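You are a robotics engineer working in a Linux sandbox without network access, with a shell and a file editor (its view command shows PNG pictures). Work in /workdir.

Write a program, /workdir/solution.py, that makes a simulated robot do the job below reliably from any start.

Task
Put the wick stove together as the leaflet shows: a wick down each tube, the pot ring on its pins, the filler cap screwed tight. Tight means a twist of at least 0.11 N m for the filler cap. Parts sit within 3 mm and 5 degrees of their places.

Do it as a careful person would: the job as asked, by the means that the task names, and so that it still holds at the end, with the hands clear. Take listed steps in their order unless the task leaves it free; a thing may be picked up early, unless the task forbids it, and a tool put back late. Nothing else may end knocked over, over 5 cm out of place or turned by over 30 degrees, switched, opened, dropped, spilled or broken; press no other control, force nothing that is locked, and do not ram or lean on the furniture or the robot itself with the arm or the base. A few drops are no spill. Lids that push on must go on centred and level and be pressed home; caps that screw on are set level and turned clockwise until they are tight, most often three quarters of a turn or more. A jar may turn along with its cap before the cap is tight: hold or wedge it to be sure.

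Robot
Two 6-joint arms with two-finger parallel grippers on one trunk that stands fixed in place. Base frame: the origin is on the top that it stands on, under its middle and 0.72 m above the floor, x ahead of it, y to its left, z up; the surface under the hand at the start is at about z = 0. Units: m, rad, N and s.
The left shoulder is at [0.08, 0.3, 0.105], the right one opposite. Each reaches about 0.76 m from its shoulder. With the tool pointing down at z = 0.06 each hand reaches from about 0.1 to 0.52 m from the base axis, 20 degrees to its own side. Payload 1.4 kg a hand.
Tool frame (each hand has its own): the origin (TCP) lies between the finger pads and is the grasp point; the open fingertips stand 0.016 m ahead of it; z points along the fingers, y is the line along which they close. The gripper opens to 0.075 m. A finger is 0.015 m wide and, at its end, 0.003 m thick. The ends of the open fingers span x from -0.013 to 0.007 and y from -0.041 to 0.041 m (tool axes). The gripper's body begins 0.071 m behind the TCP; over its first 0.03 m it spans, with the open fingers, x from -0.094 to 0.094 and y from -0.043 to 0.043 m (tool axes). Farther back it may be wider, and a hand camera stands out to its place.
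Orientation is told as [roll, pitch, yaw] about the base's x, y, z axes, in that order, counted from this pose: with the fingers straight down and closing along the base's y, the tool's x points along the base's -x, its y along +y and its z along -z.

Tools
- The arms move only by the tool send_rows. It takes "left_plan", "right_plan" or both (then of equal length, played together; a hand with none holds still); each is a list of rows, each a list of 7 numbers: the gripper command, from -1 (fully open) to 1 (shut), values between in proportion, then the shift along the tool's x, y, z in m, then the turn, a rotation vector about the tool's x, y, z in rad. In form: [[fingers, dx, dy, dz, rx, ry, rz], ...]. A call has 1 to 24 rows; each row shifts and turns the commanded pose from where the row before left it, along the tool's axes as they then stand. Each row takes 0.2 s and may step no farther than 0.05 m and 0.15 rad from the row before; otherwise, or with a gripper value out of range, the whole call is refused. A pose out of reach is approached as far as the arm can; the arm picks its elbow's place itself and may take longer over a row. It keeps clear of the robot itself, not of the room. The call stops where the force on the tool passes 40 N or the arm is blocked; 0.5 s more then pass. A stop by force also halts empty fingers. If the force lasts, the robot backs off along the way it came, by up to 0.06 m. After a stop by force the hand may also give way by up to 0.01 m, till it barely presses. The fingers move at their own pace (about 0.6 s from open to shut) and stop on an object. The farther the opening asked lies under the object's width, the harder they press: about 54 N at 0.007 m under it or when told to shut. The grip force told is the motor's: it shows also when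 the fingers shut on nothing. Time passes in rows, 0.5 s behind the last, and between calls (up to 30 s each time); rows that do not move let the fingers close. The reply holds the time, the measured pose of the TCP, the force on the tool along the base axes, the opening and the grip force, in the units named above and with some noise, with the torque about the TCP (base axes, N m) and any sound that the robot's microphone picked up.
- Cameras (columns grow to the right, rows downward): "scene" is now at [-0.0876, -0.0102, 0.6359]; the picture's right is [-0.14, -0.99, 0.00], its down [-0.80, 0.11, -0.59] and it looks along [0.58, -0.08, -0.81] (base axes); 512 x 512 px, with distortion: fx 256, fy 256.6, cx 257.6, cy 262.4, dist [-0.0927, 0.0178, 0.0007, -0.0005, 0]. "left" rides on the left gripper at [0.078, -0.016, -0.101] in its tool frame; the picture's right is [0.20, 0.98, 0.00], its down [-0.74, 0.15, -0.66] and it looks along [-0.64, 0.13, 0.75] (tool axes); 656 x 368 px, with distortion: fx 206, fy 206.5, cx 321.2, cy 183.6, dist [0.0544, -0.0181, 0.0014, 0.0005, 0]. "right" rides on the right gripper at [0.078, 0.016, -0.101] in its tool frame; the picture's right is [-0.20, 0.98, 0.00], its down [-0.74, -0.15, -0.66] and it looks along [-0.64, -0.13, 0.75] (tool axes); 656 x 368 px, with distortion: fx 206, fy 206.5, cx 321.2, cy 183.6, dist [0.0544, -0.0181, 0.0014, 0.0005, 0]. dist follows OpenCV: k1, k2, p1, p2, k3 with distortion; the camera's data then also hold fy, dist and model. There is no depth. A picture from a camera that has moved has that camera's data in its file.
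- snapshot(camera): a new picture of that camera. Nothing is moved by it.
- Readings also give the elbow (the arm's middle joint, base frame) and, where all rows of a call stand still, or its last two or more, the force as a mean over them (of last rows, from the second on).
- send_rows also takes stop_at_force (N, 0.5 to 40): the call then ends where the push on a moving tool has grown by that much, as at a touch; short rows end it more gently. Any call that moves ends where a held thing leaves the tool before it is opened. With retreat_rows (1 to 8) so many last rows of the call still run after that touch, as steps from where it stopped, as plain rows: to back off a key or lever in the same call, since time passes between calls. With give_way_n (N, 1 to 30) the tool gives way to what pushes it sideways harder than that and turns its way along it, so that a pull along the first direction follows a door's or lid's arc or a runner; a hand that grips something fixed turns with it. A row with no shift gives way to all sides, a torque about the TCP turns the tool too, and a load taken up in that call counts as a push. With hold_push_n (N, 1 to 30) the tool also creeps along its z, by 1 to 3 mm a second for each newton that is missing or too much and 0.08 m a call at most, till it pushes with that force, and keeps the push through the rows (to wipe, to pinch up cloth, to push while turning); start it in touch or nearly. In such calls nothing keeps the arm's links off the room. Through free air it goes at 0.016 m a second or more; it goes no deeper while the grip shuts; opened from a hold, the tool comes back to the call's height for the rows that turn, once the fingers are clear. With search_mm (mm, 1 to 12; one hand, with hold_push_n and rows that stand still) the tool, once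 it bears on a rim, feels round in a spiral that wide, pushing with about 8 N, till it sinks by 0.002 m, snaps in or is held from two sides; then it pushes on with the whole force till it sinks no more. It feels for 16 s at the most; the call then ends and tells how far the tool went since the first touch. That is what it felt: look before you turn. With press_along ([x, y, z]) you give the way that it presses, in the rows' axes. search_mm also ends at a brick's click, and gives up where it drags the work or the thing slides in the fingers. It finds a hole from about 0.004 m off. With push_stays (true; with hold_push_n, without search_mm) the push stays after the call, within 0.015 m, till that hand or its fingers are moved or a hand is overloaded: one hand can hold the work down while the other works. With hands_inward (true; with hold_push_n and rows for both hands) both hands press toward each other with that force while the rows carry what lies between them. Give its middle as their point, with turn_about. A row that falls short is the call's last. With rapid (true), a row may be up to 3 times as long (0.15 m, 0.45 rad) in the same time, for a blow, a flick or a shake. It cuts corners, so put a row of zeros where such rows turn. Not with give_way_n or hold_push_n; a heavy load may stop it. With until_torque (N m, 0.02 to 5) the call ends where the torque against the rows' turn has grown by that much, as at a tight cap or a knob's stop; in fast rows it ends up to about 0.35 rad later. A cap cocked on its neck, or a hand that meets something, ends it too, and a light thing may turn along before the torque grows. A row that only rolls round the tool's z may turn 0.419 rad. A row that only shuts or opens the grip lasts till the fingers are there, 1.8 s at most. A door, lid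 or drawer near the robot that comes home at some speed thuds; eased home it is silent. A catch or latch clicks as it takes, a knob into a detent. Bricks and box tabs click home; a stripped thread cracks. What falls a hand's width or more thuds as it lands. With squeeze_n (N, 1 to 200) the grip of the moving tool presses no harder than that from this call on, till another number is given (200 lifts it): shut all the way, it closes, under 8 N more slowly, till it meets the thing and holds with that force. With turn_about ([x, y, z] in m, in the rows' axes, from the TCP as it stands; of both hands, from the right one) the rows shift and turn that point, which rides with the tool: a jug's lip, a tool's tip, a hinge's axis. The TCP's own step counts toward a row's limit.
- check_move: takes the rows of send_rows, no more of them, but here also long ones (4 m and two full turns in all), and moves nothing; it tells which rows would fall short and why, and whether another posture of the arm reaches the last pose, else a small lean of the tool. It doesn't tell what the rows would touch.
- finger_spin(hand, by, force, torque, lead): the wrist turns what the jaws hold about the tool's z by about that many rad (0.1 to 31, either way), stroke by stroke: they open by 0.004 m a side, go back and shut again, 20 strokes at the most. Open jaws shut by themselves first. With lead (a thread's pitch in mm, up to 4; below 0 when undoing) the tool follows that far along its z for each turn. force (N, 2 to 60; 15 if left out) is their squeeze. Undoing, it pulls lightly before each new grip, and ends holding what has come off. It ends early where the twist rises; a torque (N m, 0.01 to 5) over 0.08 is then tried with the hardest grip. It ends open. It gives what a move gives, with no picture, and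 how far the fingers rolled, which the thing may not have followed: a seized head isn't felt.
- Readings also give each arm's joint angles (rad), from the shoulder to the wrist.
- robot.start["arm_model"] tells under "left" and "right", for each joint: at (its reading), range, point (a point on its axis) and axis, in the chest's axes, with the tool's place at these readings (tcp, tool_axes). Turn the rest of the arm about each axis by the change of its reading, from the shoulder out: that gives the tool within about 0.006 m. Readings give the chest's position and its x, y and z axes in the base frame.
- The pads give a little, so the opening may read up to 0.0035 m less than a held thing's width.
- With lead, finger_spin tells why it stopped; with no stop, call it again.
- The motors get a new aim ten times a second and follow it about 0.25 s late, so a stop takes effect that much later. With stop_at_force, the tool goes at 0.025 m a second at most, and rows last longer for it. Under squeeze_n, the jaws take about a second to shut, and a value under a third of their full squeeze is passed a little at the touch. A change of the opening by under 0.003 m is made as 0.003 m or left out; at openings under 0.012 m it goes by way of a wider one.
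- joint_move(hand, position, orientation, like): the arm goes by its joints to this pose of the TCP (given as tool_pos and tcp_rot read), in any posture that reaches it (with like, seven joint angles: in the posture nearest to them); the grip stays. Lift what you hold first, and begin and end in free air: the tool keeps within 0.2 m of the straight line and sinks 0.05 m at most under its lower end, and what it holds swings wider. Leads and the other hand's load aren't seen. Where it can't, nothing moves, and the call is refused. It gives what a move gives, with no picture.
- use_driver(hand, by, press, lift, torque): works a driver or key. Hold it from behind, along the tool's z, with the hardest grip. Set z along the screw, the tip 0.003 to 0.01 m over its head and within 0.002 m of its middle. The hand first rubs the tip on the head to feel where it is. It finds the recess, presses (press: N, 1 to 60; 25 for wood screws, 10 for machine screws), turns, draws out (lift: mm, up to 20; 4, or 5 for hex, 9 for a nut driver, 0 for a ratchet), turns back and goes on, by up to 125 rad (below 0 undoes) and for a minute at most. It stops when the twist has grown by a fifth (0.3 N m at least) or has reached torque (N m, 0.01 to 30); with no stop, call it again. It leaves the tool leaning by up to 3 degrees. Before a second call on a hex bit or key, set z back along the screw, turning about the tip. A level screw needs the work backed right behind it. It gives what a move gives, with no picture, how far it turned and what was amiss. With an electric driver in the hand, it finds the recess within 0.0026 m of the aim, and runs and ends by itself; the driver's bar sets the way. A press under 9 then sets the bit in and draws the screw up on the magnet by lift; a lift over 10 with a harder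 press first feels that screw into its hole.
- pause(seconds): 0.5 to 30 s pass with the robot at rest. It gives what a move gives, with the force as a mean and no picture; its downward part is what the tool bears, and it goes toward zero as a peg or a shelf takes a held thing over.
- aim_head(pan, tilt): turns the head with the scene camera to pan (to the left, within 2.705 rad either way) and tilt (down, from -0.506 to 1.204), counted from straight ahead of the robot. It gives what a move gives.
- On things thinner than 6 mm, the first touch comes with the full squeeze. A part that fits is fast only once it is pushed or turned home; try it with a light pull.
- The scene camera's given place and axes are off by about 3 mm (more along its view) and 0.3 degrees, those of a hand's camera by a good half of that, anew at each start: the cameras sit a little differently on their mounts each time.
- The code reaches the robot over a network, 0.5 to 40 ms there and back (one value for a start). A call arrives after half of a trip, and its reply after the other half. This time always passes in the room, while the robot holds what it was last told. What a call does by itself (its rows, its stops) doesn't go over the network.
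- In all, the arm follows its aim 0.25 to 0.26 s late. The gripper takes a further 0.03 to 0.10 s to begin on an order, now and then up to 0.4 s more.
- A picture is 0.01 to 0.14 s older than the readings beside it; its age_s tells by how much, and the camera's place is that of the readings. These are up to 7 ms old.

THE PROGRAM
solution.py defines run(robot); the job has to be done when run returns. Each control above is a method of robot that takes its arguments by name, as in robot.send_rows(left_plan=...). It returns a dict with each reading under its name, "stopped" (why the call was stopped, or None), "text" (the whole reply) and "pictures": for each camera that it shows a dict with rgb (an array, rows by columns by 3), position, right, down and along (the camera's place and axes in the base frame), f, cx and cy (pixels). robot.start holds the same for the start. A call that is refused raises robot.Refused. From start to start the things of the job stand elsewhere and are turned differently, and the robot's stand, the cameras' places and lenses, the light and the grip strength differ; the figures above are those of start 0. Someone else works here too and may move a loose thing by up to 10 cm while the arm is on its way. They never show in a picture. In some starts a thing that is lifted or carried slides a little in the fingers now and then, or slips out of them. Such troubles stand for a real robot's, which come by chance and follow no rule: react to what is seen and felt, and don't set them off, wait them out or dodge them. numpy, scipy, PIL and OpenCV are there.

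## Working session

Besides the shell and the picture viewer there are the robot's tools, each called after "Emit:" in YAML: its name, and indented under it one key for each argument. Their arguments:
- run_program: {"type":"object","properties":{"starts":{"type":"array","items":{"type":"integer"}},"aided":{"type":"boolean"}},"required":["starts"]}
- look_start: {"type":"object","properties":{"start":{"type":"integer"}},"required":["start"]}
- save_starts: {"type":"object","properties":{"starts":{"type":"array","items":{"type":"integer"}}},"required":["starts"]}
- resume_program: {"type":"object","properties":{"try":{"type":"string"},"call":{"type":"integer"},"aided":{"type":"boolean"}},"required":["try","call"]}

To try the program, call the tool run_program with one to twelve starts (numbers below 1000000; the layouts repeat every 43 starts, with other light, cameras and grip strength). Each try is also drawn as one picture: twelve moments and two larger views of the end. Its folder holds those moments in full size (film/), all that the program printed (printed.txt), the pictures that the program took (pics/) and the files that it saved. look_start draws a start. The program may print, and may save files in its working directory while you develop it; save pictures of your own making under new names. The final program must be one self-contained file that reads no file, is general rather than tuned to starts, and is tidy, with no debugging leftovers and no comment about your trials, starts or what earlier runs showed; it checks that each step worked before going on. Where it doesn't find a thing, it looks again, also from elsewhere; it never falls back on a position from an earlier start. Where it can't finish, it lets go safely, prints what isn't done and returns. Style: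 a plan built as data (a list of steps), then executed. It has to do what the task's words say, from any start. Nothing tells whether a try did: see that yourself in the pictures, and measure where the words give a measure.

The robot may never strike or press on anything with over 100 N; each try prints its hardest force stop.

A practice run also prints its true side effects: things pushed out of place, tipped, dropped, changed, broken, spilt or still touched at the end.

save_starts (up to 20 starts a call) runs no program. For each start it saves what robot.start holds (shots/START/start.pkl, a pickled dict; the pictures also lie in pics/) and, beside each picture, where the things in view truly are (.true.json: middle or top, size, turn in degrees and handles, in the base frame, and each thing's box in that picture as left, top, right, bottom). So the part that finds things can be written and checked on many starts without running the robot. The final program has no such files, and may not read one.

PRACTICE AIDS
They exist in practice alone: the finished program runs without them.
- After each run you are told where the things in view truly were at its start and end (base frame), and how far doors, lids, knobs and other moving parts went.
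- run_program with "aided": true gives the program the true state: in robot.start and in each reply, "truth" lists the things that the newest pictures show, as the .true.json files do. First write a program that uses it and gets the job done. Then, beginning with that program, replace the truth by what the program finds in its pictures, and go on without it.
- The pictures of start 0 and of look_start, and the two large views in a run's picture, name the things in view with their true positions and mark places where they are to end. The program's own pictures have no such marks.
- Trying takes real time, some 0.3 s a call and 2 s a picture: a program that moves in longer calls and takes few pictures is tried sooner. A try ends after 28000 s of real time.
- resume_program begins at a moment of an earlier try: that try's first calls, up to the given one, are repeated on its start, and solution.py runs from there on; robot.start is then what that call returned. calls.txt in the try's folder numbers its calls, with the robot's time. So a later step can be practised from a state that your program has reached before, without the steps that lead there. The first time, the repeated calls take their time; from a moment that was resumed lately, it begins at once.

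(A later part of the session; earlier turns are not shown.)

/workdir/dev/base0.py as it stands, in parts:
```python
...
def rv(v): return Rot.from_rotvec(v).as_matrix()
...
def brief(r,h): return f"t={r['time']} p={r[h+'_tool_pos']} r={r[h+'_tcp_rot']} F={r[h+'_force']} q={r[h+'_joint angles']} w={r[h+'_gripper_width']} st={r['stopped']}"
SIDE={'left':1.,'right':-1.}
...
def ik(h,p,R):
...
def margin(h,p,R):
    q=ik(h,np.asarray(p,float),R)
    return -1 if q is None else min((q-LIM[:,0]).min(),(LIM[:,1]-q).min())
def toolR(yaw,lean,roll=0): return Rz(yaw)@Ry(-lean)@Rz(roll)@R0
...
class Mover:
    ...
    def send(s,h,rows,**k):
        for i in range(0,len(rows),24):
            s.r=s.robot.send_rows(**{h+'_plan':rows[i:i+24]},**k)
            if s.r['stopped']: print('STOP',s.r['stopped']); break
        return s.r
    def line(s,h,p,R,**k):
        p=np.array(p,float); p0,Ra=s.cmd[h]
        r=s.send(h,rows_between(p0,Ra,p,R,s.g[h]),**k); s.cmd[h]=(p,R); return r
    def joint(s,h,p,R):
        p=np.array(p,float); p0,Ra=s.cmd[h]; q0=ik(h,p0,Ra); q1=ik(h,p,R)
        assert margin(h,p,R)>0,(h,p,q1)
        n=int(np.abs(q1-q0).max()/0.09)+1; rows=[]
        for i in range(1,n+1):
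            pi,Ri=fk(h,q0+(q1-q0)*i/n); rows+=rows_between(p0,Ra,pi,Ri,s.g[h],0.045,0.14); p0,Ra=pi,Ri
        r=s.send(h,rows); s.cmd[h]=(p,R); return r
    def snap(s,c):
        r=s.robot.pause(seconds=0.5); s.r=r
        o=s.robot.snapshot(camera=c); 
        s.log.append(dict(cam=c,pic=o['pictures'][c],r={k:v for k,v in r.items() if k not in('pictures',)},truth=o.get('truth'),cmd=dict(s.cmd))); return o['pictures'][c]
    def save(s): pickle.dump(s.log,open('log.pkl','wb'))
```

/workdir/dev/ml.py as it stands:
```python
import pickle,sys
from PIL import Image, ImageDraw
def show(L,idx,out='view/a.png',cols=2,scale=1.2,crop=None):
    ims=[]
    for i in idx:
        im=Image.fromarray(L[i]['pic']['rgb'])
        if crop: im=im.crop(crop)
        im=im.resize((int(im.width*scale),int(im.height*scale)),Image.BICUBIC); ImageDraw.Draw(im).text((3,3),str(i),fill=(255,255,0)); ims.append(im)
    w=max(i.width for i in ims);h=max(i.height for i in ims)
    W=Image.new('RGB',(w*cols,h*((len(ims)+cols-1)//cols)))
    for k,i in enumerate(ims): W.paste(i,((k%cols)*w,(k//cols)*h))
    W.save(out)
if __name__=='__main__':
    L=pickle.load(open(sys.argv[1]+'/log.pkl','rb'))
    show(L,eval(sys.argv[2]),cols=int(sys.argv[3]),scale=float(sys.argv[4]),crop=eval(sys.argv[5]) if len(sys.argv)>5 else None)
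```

View /workdir/view/b.png

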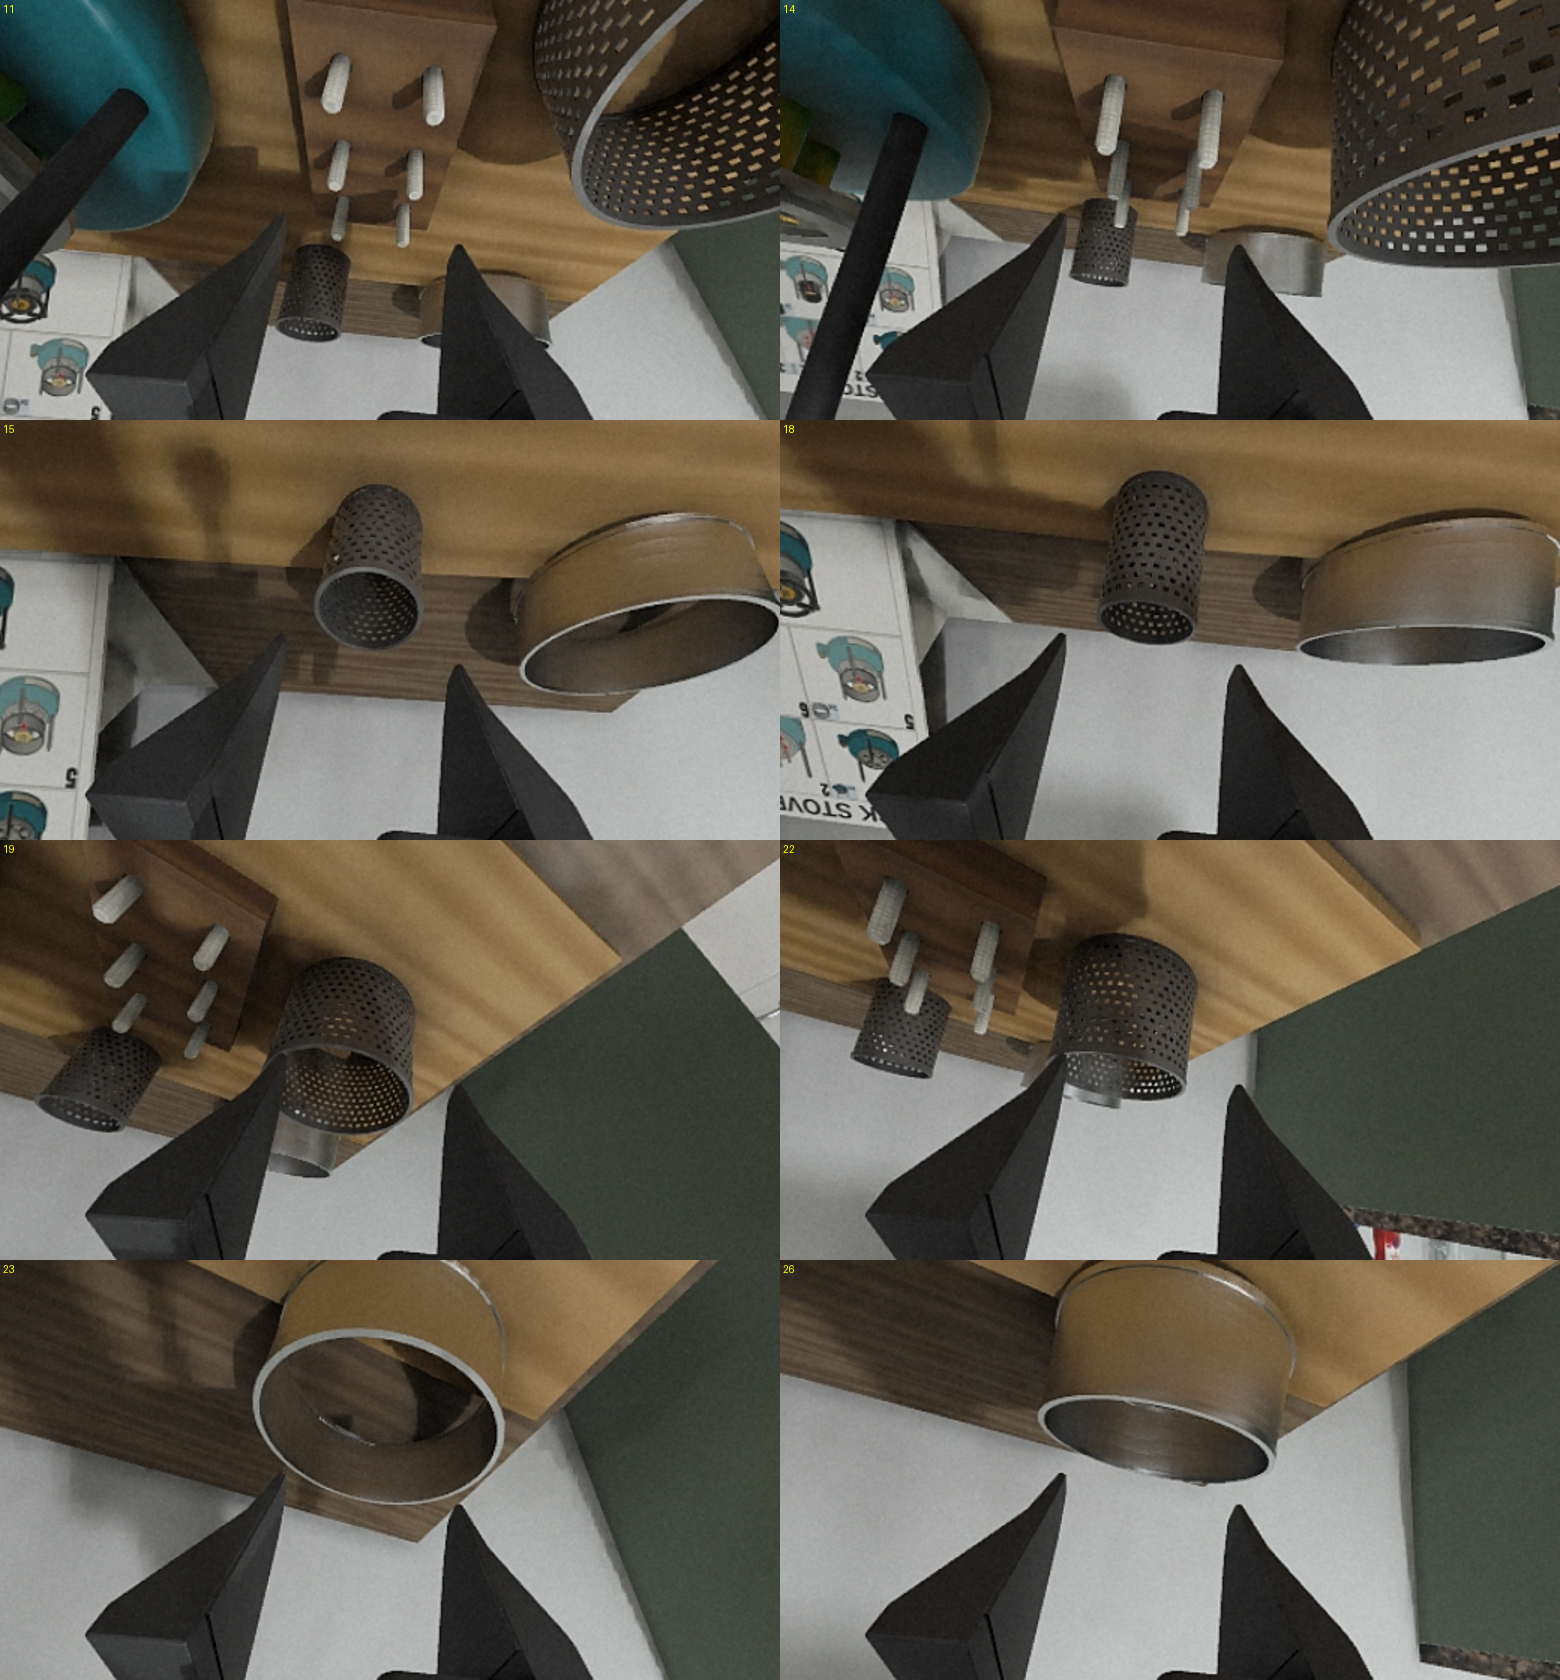

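View /workdir/view/a.png

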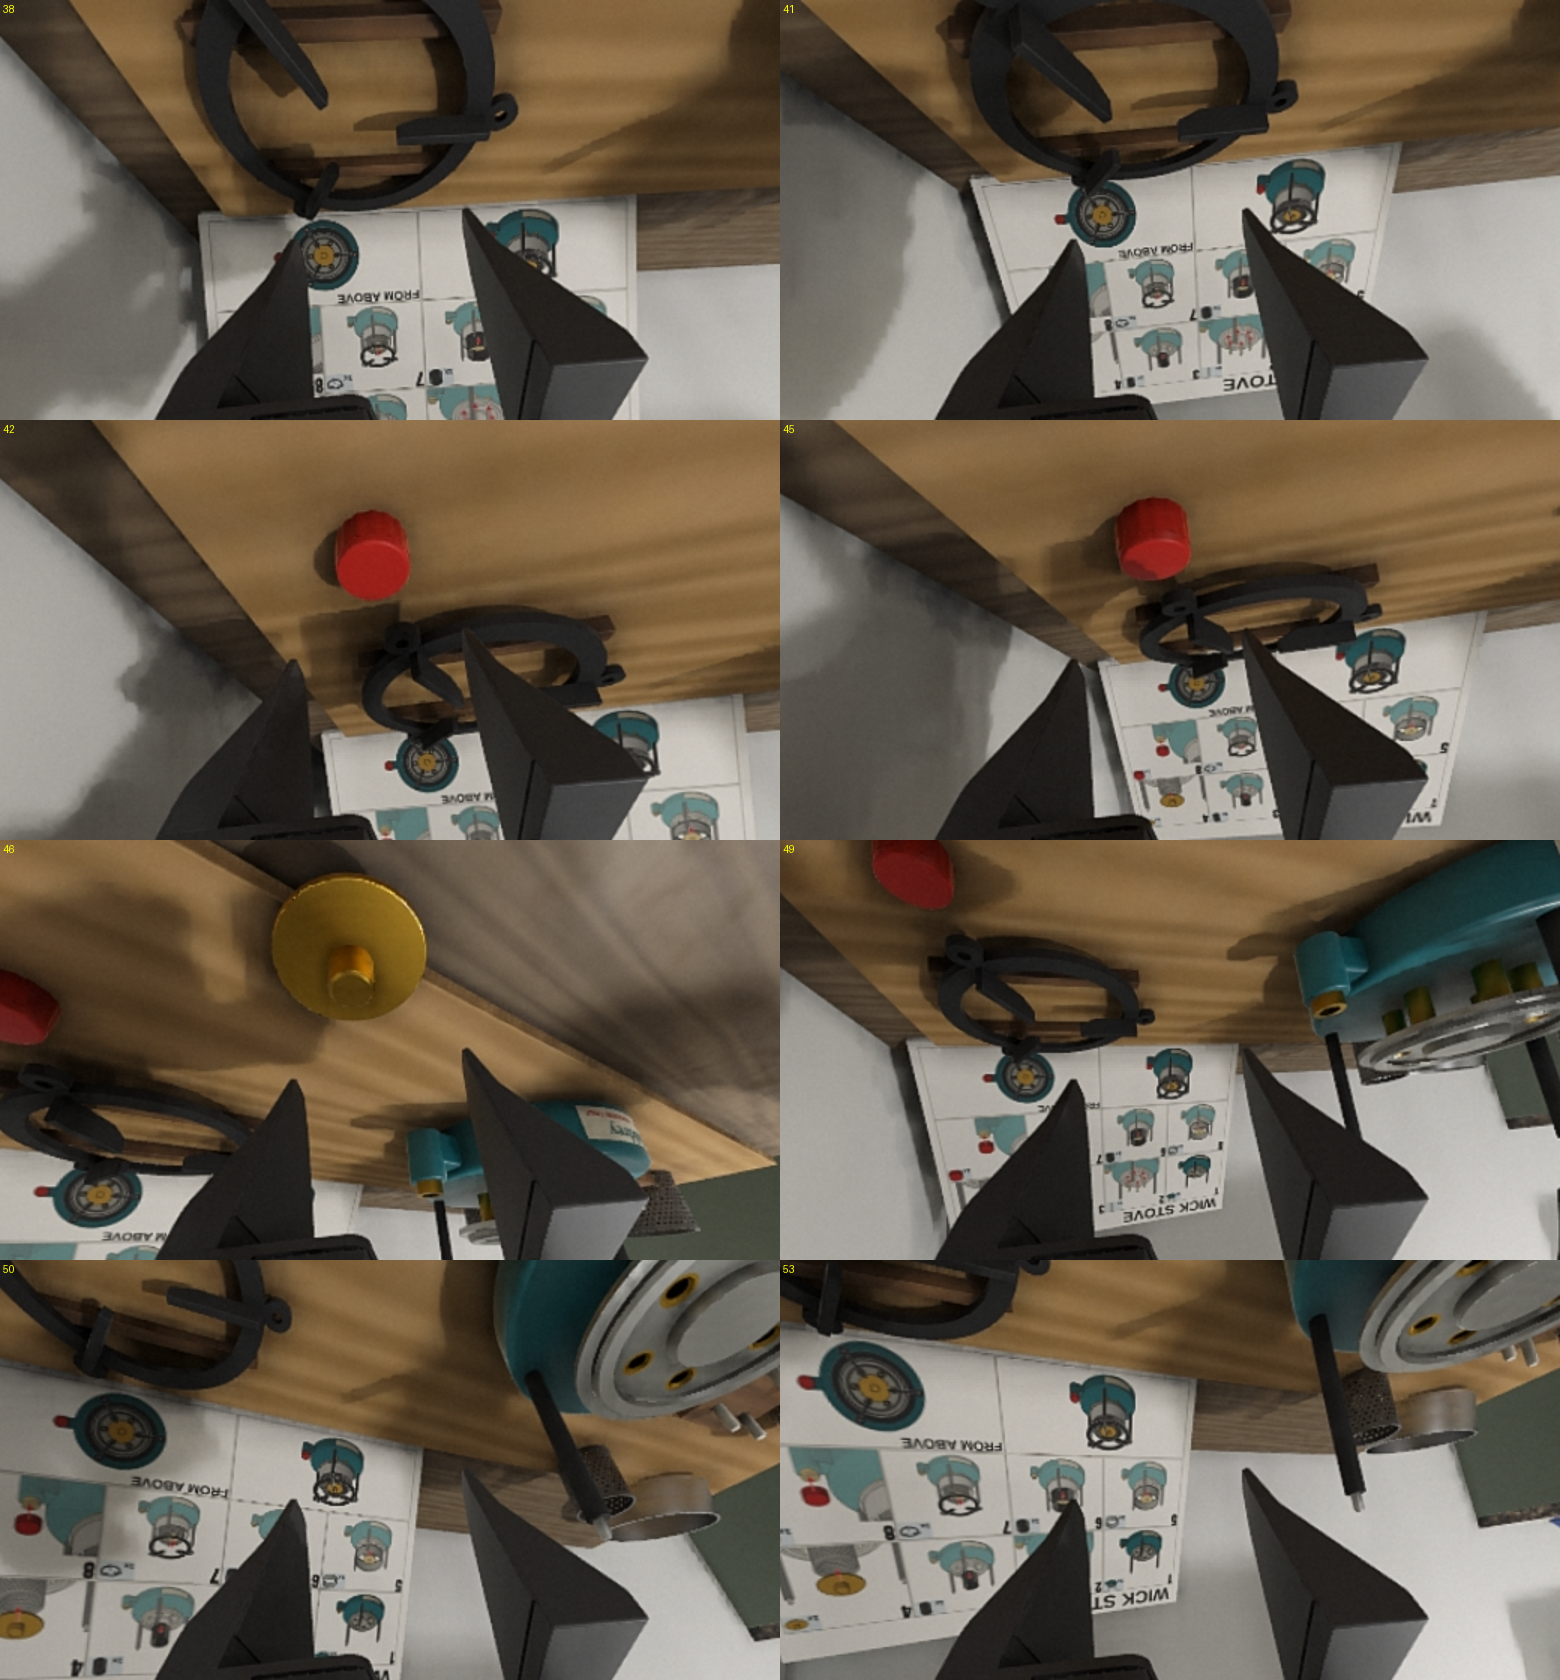

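```bash
cd /workdir; python3 - <<'E'
import pickle
from PIL import Image
L=pickle.load(open('runs/006_start4/log.pkl','rb'))
W=Image.new('RGB',(1600,1400))
for k,(i,c) in enumerate([(0,(230,0,430,150)),(32,(240,0,440,150)),(49,(390,0,590,150)),(50,(390,0,590,150))]):
    W.paste(Image.fromarray(L[i]['pic']['rgb']).crop(c).resize((800,600),Image.BICUBIC),((k%2)*800,(k//2)*600))
W.crop((0,0,1600,1200)).save('view/a.png')
E
python3 -c "import torch" ; python3 -c "import numba"; python3 -c "import matplotlib; print('mpl')"; python3 -c "import sklearn; print('sk')"; python3 --version
```

```text
Python 3.13.15Traceback (most recent call last):
  File "<string>", line 1, in <module>
    import torch
ModuleNotFoundError: No module named 'torch'
Traceback (most recent call last):
  File "<string>", line 1, in <module>
    import numba
ModuleNotFoundError: No module named 'numba'
Traceback (most recent call last):
  File "<string>", line 1, in <module>
    import matplotlib; print('mpl')
    ^^^^^^^^^^^^^^^^^
ModuleNotFoundError: No module named 'matplotlib'
Traceback (most recent call last):
  File "<string>", line 1, in <module>
    import sklearn; print('sk')
    ^^^^^^^^^^^^^^
ModuleNotFoundError: No module named 'sklearn'
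```

View /workdir/view/a.png

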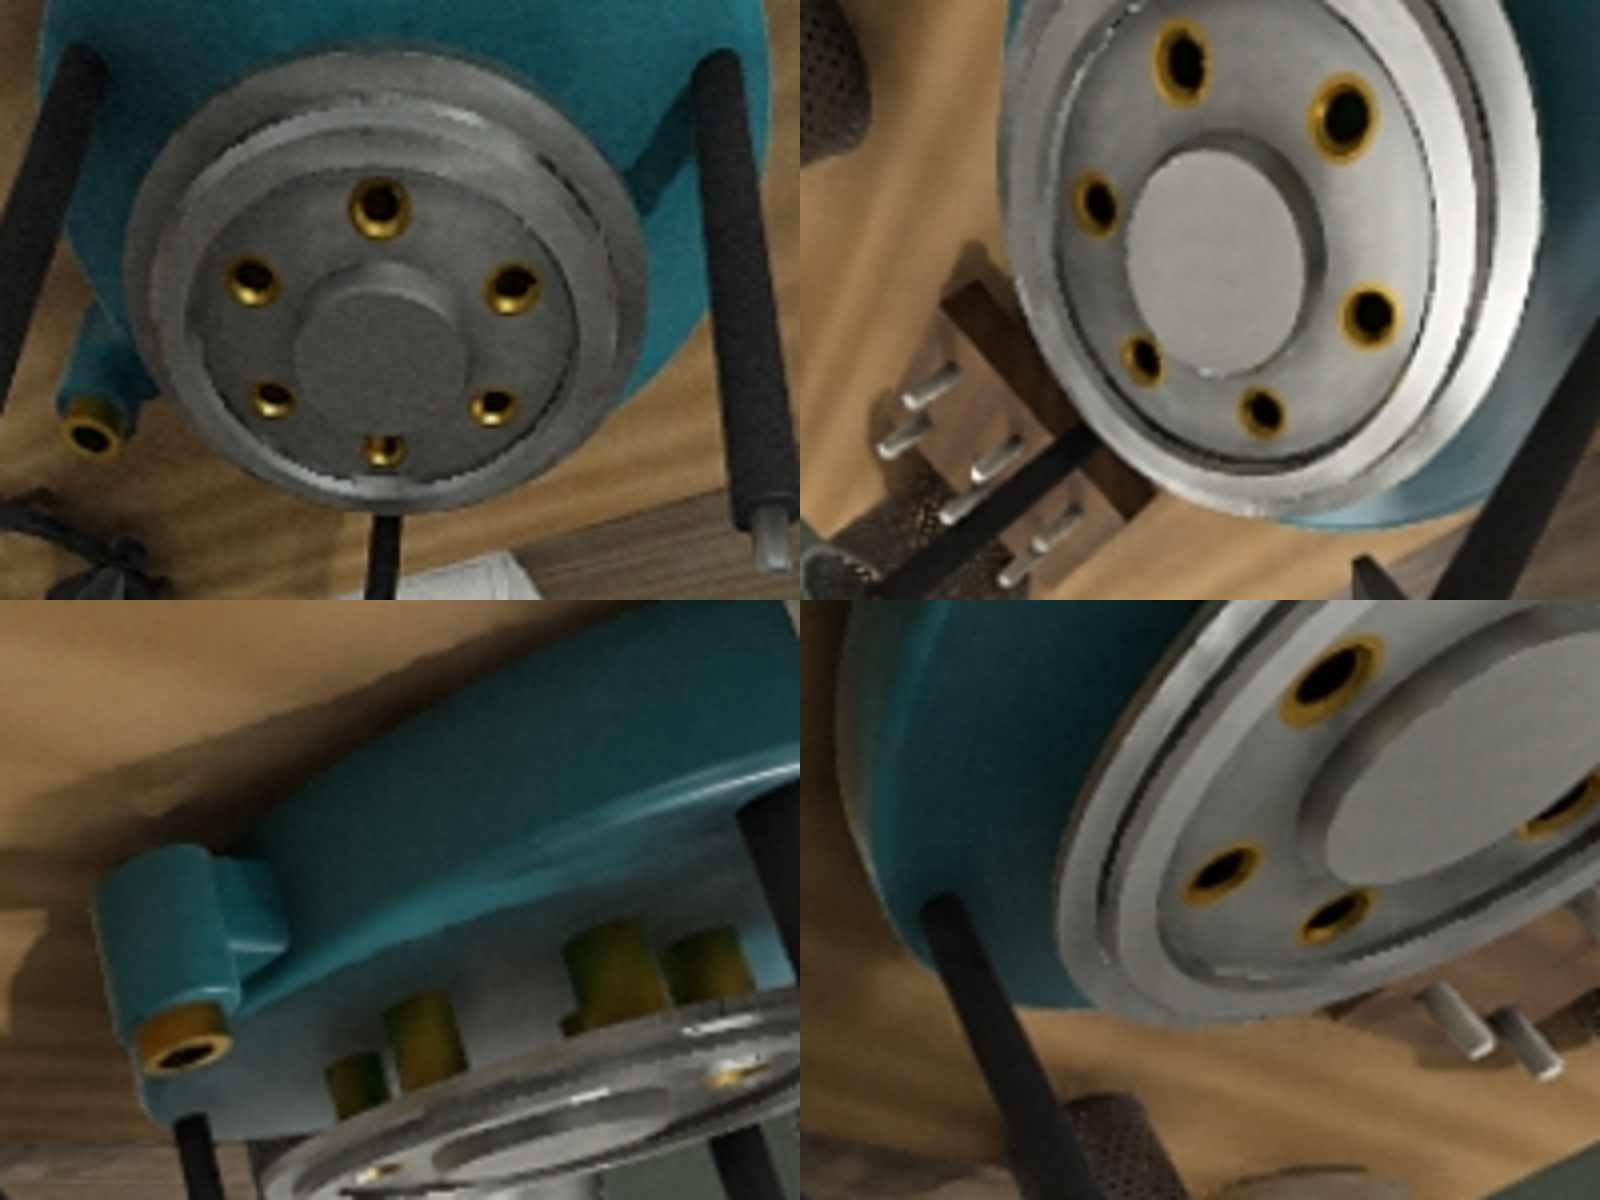

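```bash
cd /workdir; cat > dev/vis0.py <<'E'
import sys; sys.path.insert(0,'/workdir/dev')
from base0 import *
from scipy.optimize import least_squares
from scipy import ndimage as ndi
from PIL import Image
np.set_printoptions(precision=4,suppress=True,linewidth=200)
class Cam:
    def __init__(s,P):
        s.rgb=P['rgb']; s.R=np.c_[P['right'],P['down'],P['along']]; s.R=Rot.from_matrix(s.R).as_matrix(); s.t=np.array(P['position'],float)
        s.R0,s.t0=s.R.copy(),s.t.copy()
        s.K=np.array([[P['f'],0,P['cx']],[0,P['fy'],P['cy']],[0,0,1.]]); s.d=np.array(P['dist'],float)
    def proj(s,X,R=None,t=None):
        R=s.R if R is None else R; t=s.t if t is None else t
        c=(np.asarray(X,float)-t)@R; x=c[...,0]/c[...,2]; y=c[...,1]/c[...,2]; r2=x*x+y*y; k1,k2,p1,p2,_=s.d
        k=1+k1*r2+k2*r2*r2
        return np.stack([s.K[0,0]*(x*k+2*p1*x*y+p2*(r2+2*x*x))+s.K[0,2],s.K[1,1]*(y*k+p1*(r2+2*y*y)+2*p2*x*y)+s.K[1,2]],-1)
    def ray(s,uv):
        n=cv2.undistortPointsIter(np.asarray(uv,float).reshape(-1,1,2),s.K,s.d,None,None,(3,30,1e-9)).reshape(-1,2)
        d=np.c_[n,np.ones(len(n))]@s.R.T; return d/np.linalg.norm(d,axis=1,keepdims=True)
    def onz(s,uv,z):
        d=s.ray(uv); return s.t+d*((z-s.t[2])/d[:,2])[:,None]
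def circ(c,r,n=60):
    a=np.arange(n)*2*np.pi/n; return np.asarray(c)+r*np.c_[np.cos(a),np.sin(a),0*a]
def draw(cam,pts,scale=4,crop=None,col=(255,0,255)):
    x0,y0,x1,y1=crop or (0,0,cam.rgb.shape[1],cam.rgb.shape[0])
    im=cv2.resize(np.ascontiguousarray(cam.rgb[y0:y1,x0:x1]),None,fx=scale,fy=scale,interpolation=cv2.INTER_CUBIC)
    for uv in pts:
        u=(np.asarray(uv)-[x0,y0]+0.5)*scale-0.5
        if np.abs(u).max()<1e4: cv2.circle(im,(int(round(u[0])),int(round(u[1]))),1,col,-1)
    return im
def tile(ims,cols,out='view/a.png'):
    h=max(i.shape[0] for i in ims);w=max(i.shape[1] for i in ims); W=np.zeros((h*((len(ims)+cols-1)//cols),w*cols,3),np.uint8)
    for k,i in enumerate(ims): W[(k//cols)*h:(k//cols)*h+i.shape[0],(k%cols)*w:(k%cols)*w+i.shape[1]]=i
    Image.fromarray(W).save(out)
def mouths(rgb):
    f=cv2.GaussianBlur(rgb.astype(np.float32),(0,0),0.6); B=f[...,2]
    bg=cv2.morphologyEx(B,cv2.MORPH_CLOSE,cv2.getStructuringElement(cv2.MORPH_ELLIPSE,(27,27)))
    m=B<0.55*bg; lab,n=ndi.label(m); out=[]
    for k,sl in enumerate(ndi.find_objects(lab)):
        mm=lab[sl]==k+1; a=mm.sum()
        if a<20 or a>500: continue
        px=f[sl][mm]; yel=((px[:,0]>1.8*px[:,2]+10)&(px[:,1]>1.4*px[:,2]+6)).mean(); dark=(px[:,0]<0.35*bg[sl][mm]).mean()
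        if yel<0.25 or dark<0.03: continue
        y,x=np.nonzero(mm); w=np.linalg.eigvalsh(np.cov(x,y))
        if a/(4*np.pi*np.sqrt(w[0]*w[1]))<0.85: continue
        out.append([x.mean()+sl[1].start,y.mean()+sl[0].start,a])
    return np.array(out).reshape(-1,3)
E
cat > dev/t.py <<'E'
from vis0 import *
L=pickle.load(open('runs/006_start4/log.pkl','rb'))
for i in list(range(11))+list(range(27,38)):
    c=Cam(L[i]['pic']); m=mouths(c.rgb)
    X=c.onz(m[:,:2],0.1) if len(m) else np.zeros((0,3))
    k=np.linalg.norm(X[:,:2]-[0.315,0.08],axis=1)<0.07; X=X[k]
    if len(X)==6:
        ce=X.mean(0); print(i,ce,np.linalg.norm(X-ce,axis=1),np.sort(np.degrees(np.arctan2(X[:,1]-ce[1],X[:,0]-ce[0]))).round())
    else: print(i,len(X))
E
cd /workdir; PYTHONPATH=dev python3 dev/t.py
```

```text
Traceback (most recent call last):
  File "/workdir/dev/t.py", line 1, in <module>
    from vis0 import *
  File "/workdir/dev/vis0.py", line 2, in <module>
    from base0 import *
  File "/workdir/dev/base0.py", line 1, in <module>
    import numpy as np, cv2, pickle, time
ModuleNotFoundError: No module named 'cv2'
```

```bash
cd /workdir; python3 dev/t.py
```

```text
0 3
1 3
2 4
3 4
4 3
5 [0.3256 0.0788 0.1   ] [0.0409 0.0407 0.0406 0.0403 0.0408 0.0405] [-148.  -88.  -28.   32.   92.  152.]
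6 4
7 2
8 1
9 4
10 2
27 4
28 [0.3122 0.055  0.1   ] [0.037  0.0362 0.038  0.038  0.0359 0.0364] [-153.  -89.  -31.   28.   90.  148.]
29 3
30 [0.3171 0.0523 0.1   ] [0.0358 0.0368 0.0381 0.036  0.0377 0.0365] [-151.  -89.  -31.   29.   91.  149.]
31 [0.3119 0.0586 0.1   ] [0.0367 0.0379 0.0375 0.0375 0.0365 0.0371] [-149.  -88.  -31.   30.   91.  148.]
32 [0.3209 0.0521 0.1   ] [0.0373 0.0362 0.0362 0.0364 0.0358 0.0375] [-152.  -89.  -30.   29.   90.  150.]
33 [0.3106 0.0636 0.1   ] [0.0373 0.0372 0.0364 0.0359 0.037  0.037 ] [-150.  -90.  -32.   30.   90.  148.]
34 3
35 2
36 4
37 3
```

```bash
cd /workdir; cat > dev/t.py <<'E'
from vis0 import *
L=pickle.load(open('runs/006_start4/log.pkl','rb'))
ims=[]
C=np.array([0.315,0.08,0.0])
for i in [5,28,30,31,32,33]:
    c=Cam(L[i]['pic']); m=mouths(c.rgb)
    X=c.onz(m[:,:2],0.1)
    k=np.linalg.norm(X[:,:2]-[0.315,0.08],axis=1)<0.07; X=X[k]; m=m[k]
    ce=X.mean(0); a=np.round((np.arctan2(X[:,1]-ce[1],X[:,0]-ce[0])-np.pi/6)/(np.pi/3))*np.pi/3+np.pi/6
    M=C+np.c_[0.038*np.cos(a),0.038*np.sin(a),0*a+0.1]
    f=lambda x:(c.proj(M,rv(x[:3])@c.R0,c.t0+x[3:])-m[:,:2]).ravel()
    s=least_squares(f,np.zeros(6)); x=s.x; c.R=rv(x[:3])@c.R0; c.t=c.t0+x[3:]
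    print(i,np.degrees(x[:3]),x[3:],np.abs(s.fun).max())
    P=[circ(C+[0,0,0.1],0.072),circ(C+[0,0,0.06],0.102),circ(C+[0,0,0.015],0.102),circ(C+[0,-0.128,0.08],0.011,12)]
    for a in np.radians([90,-30,-150]):
        P.append(C+np.array([[0.09*np.cos(a),0.09*np.sin(a),z] for z in np.arange(0.067,0.208,0.01)]))
    ims.append(draw(c,c.proj(np.vstack(P)),2,(130,0,530,230)))
tile(ims,2)
E
python3 dev/t.py
```

```text
5 [-0.1508  0.0304 -1.8764] [-0.0022  0.0054 -0.0141] 0.30548201253236584
28 [ 2.5964 -3.8355 -0.0391] [-0.0092  0.0168 -0.0093] 0.4315338761696381
30 [ 3.3898 -2.3382  0.1119] [-0.0104  0.015  -0.0073] 1.146488800560193
31 [ 2.0457 -3.4014  0.0329] [-0.0087  0.0142 -0.0091] 0.4080855290150254
32 [ 2.9544 -2.9374 -0.179 ] [-0.0171  0.0151 -0.0029] 0.2509884477381661
33 [ 2.1041 -3.8153  1.0274] [-0.0111  0.0062 -0.0056] 0.3784467916449614
```

View /workdir/view/a.png

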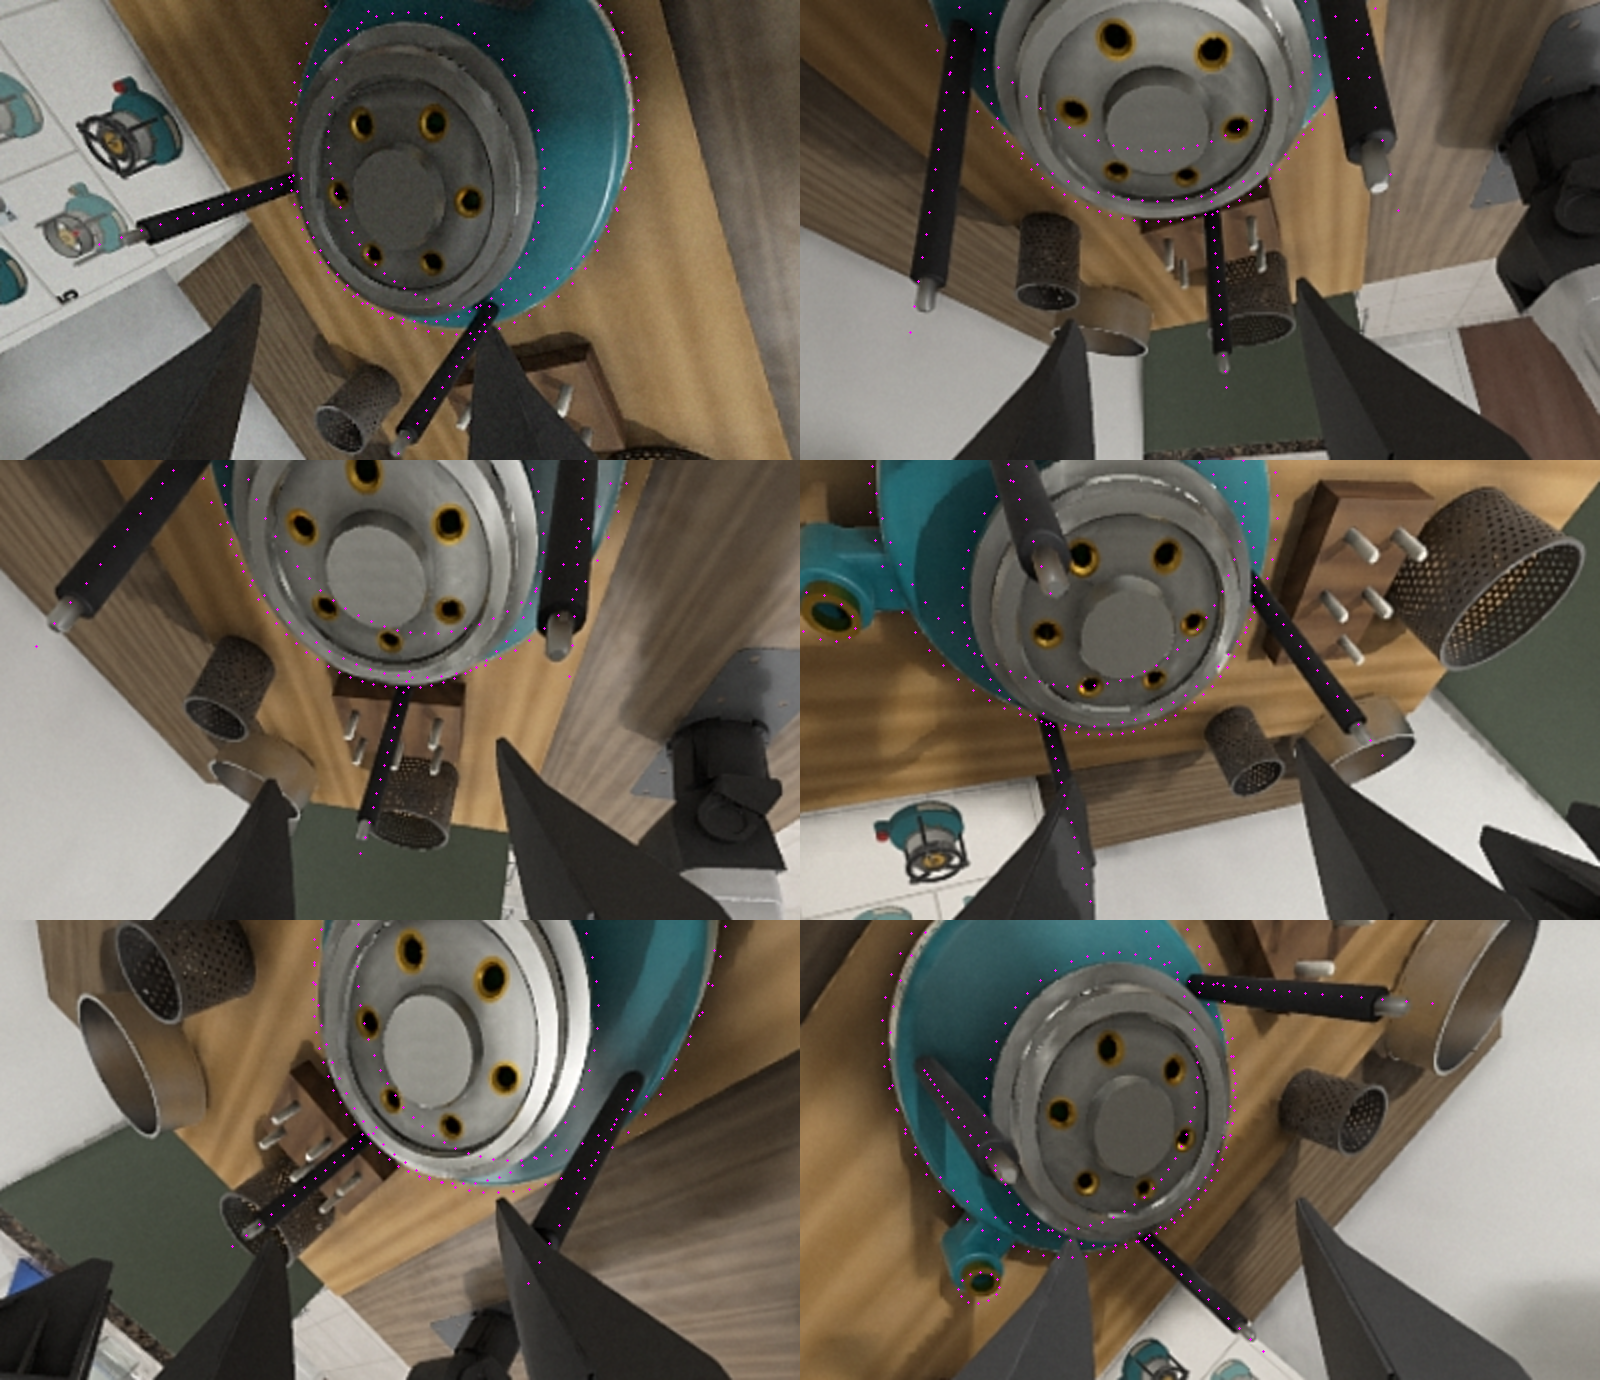

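```bash
cd /workdir; cat > dev/exp.py <<'E'
def run(robot):
    m=Mover(robot)
    for h in SIDE:
        m.line(h,m.cmd[h][0]+[0,0,0.05],toolR(0,0.3)); m.joint(h,[0.40,0.3*SIDE[h],0.33],toolR(0,1.2))
    for g in [-1,-0.33,0.33,1,-1]:
        for h in SIDE:
            m.g[h]=g; m.send(h,[[g,0,0,0,0,0,0]]*4); m.snap(h); print(len(m.log)-1,brief(m.r,h))
    m.joint('left',[0.40,0.15,0.33],toolR(-1.2,1.0))
    for g in [-1,1]:
      m.g['right']=g
      for p,R in [([0.47,-0.03,0.36],toolR(0,1.2,0)),([0.47,-0.03,0.36],toolR(0,1.2,1.57)),([0.47,-0.03,0.36],toolR(0,1.2,-1.57)),([0.44,-0.03,0.28],toolR(0.5,0.7,0)),([0.44,-0.03,0.28],toolR(0.5,0.7,1.0)),([0.44,-0.03,0.28],toolR(0.5,0.7,-1.9))]:
        if margin('right',p,R)<0.02: print('skip',p); continue
        m.joint('right',p,R); m.snap('left'); print(len(m.log)-1,brief(m.r,'right')); m.snap('scene')
    m.save()
E
cat dev/base0.py dev/exp.py > solution.py; python3 -c "
from solution import *
print(margin('left',[0.40,0.15,0.33],toolR(-1.2,1.0)),margin('left',[0.40,0.3,0.33],toolR(0,1.2)))
for p,R in [([0.47,-0.03,0.36],toolR(0,1.2,0)),([0.47,-0.03,0.36],toolR(0,1.2,1.57)),([0.47,-0.03,0.36],toolR(0,1.2,-1.57)),([0.44,-0.03,0.28],toolR(0.5,0.7,0)),([0.44,-0.03,0.28],toolR(0.5,0.7,1.0)),([0.44,-0.03,0.28],toolR(0.5,0.7,-1.9))]: print(ik('right',np.array(p),R))
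"
```

```text
0.22458198335801005 0.9346075948397985
[0.78365004 0.34962782 0.85449541 0.86863965 2.28882063 0.34652291]
[ 0.88869158  0.36064253  1.01172772  0.75102823  2.37964528 -1.15033414]
[0.72515162 0.06807822 1.39489276 0.58693663 2.23721376 1.88072772]
[0.63970825 0.50647677 0.63513974 1.30479637 1.66062712 0.10714356]
[ 0.74068664  0.401345    0.85998543  1.19463623  1.72496822 -0.81443337]
[0.5380445  0.15771525 1.2929823  0.99125176 1.59530181 1.92910386]
```

Emit:
run_program:
  starts: [4]

```text
start 4: the program ran to its end; ended at 120 s after 99 calls; force stops 0; side effects: none; picture: runs/007_start4/film.png
truly, at the start (base frame, m): waxed wick middle [0.3, 0.295, 0.044], turned -90.0 degrees; waxed wick middle [0.34, 0.295, 0.044], turned -90.0 degrees; waxed wick middle [0.38, 0.295, 0.044], turned -90.0 degrees; waxed wick middle [0.3, 0.255, 0.044], turned -90.0 degrees; waxed wick middle [0.34, 0.255, 0.044], turned -90.0 degrees; waxed wick middle [0.38, 0.255, 0.044], turned -90.0 degrees; inner sleeve middle [0.496, 0.229, 0.053], turned 21.0 degrees; outer sleeve middle [0.274, 0.387, 0.055], turned -179.0 degrees; wind shield middle [0.542, 0.406, 0.04], turned -2.0 degrees; flame spreader middle [0.199, -0.176, 0.028], turned -128.0 degrees; pot ring middle [0.42, -0.236, 0.039], turned -90.0 degrees; filler cap middle [0.295, -0.297, 0.024], turned -68.0 degrees; wick board middle [0.36, 0.07, 0.022], turned -90.0 degrees; stove tank middle [0.315, 0.059, 0.111], turned -90.0 degrees; wick stove leaflet middle [0.628, -0.19, 0.133], turned -90.0 degrees
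truly, at the end (base frame, m): inner sleeve middle [0.496, 0.229, 0.053], turned 21.0 degrees; outer sleeve middle [0.274, 0.387, 0.055], turned -179.0 degrees; wind shield middle [0.542, 0.406, 0.04], turned -2.0 degrees; flame spreader middle [0.199, -0.176, 0.028], turned -128.0 degrees; pot ring middle [0.42, -0.236, 0.039], turned -90.0 degrees; filler cap middle [0.295, -0.297, 0.024], turned -68.0 degrees; stove tank middle [0.315, 0.059, 0.111], turned -90.0 degrees; wick board middle [0.36, 0.07, 0.022], turned -90.0 degrees; wick stove leaflet middle [0.628, -0.19, 0.133], turned -90.0 degrees
, 0.0] w=0.025 st=None
5 t=21.5 p=[0.4004, -0.3002, 0.331] r=[0.004, -1.199, 0.0] F=[-0.2, -0.3, 0.2] q=[-0.003, -0.438, 0.0, 1.775, 0.606, 1.566, 0.0] w=0.025 st=None
6 t=24.1 p=[0.4008, 0.3013, 0.3307] r=[-0.002, -1.201, 0.004] F=[-0.6, -0.2, 0.4] q=[-0.005, -0.438, 0.0, 1.778, 0.6, 1.567, 0.0] w=0.0 st=None
7 t=26.6 p=[0.4004, -0.3002, 0.331] r=[0.004, -1.199, 0.0] F=[-0.6, -0.3, -0.5] q=[-0.003, -0.438, 0.0, 1.775, 0.606, 1.566, 0.0] w=0.0 st=None
8 t=29.4 p=[0.4006, 0.3015, 0.3306] r=[-0.002, -1.201, 0.004] F=[-0.4, -0.6, -0.4] q=[-0.005, -0.438, 0.0, 1.778, 0.602, 1.567, 0.0] w=0.0746 st=None
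9 t=32.2 p=[0.4004, -0.3002, 0.331] r=[0.004, -1.199, 0.0] F=[-0.3, -0.4, -0.2] q=[-0.003, -0.438, 0.0, 1.775, 0.606, 1.566, 0.0] w=0.075 st=None
10 t=38.6 p=[0.4704, -0.0306, 0.3595] r=[-0.009, -1.199, 0.014] F=[-0.5, -1.0, -1.0] q=[0.78, 0.346, 0.0, 0.862, 0.864, 2.281, 0.34] w=0.075 st=None
12 t=44.7 p=[0.47, -0.0306, 0.3596] r=[-1.199, 0.0, 1.569] F=[0.1, -0.6, 0.5] q=[0.888, 0.361, 0.0, 1.012, 0.752, 2.381, -1.15] w=0.075 st=None
14 t=54.7 p=[0.4699, -0.0279, 0.3565] r=[1.196, -0.01, -1.571] F=[1.2, 0.8, 1.4] q=[0.731, 0.075, 0.0, 1.396, 0.588, 2.244, 1.88] w=0.075 st=None
16 t=61.3 p=[0.439, -0.029, 0.2817] r=[0.0, -0.705, 0.49] F=[-1.7, 0.3, -1.4] q=[0.646, 0.503, 0.0, 0.635, 1.302, 1.67, 0.119] w=0.075 st=None
18 t=66.3 p=[0.4399, -0.0291, 0.2765] r=[-0.612, -0.353, 1.609] F=[1.4, 1.8, 1.4] q=[0.744, 0.401, 0.0, 0.873, 1.187, 1.728, -0.81] w=0.075 st=None
20 t=75.7 p=[0.4406, -0.0299, 0.2768] r=[0.672, 0.203, -1.327] F=[1.1, 0.6, 0.9] q=[0.539, 0.159, 0.0, 1.3, 0.984, 1.6, 1.925] w=0.075 st=None
22 t=81.9 p=[0.4696, -0.0318, 0.3591] r=[0.014, -1.199, -0.014] F=[-0.7, 0.4, -0.2] q=[0.78, 0.337, 0.0, 0.874, 0.86, 2.283, 0.349] w=0.0 st=None
24 t=87.9 p=[0.4707, -0.0298, 0.3577] r=[-1.201, -0.002, 1.567] F=[1.4, 0.9, 0.7] q=[0.888, 0.361, 0.0, 1.021, 0.742, 2.381, -1.148] w=0.0 st=None
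26 t=98.0 p=[0.4715, -0.0275, 0.3565] r=[1.197, -0.009, -1.573] F=[0.1, 1.4, 0.0] q=[0.73, 0.079, 0.0, 1.395, 0.585, 2.246, 1.88] w=0.0 st=None
28 t=104.6 p=[0.4395, -0.0302, 0.2815] r=[0.0, -0.707, 0.492] F=[-0.7, -1.1, -0.1] q=[0.642, 0.499, 0.0, 0.642, 1.299, 1.669, 0.113] w=0.0 st=None
30 t=109.4 p=[0.4407, -0.0282, 0.276] r=[-0.609, -0.353, 1.607] F=[1.0, 0.7, 1.3] q=[0.742, 0.41, 0.0, 0.86, 1.192, 1.726, -0.808] w=0.0 st=None
32 t=118.7 p=[0.4403, -0.0274, 0.2768] r=[0.674, 0.199, -1.325] F=[0.8, 0.1, 0.9] q=[0.546, 0.164, 0.0, 1.297, 0.986, 1.607, 1.929] w=0.0 st=None
```

```bash
cd /workdir; python3 dev/ml.py runs/007_start4 "[0,6,10,12,14,18,22,24]" 2 1.2
```

```text
(no output)
```

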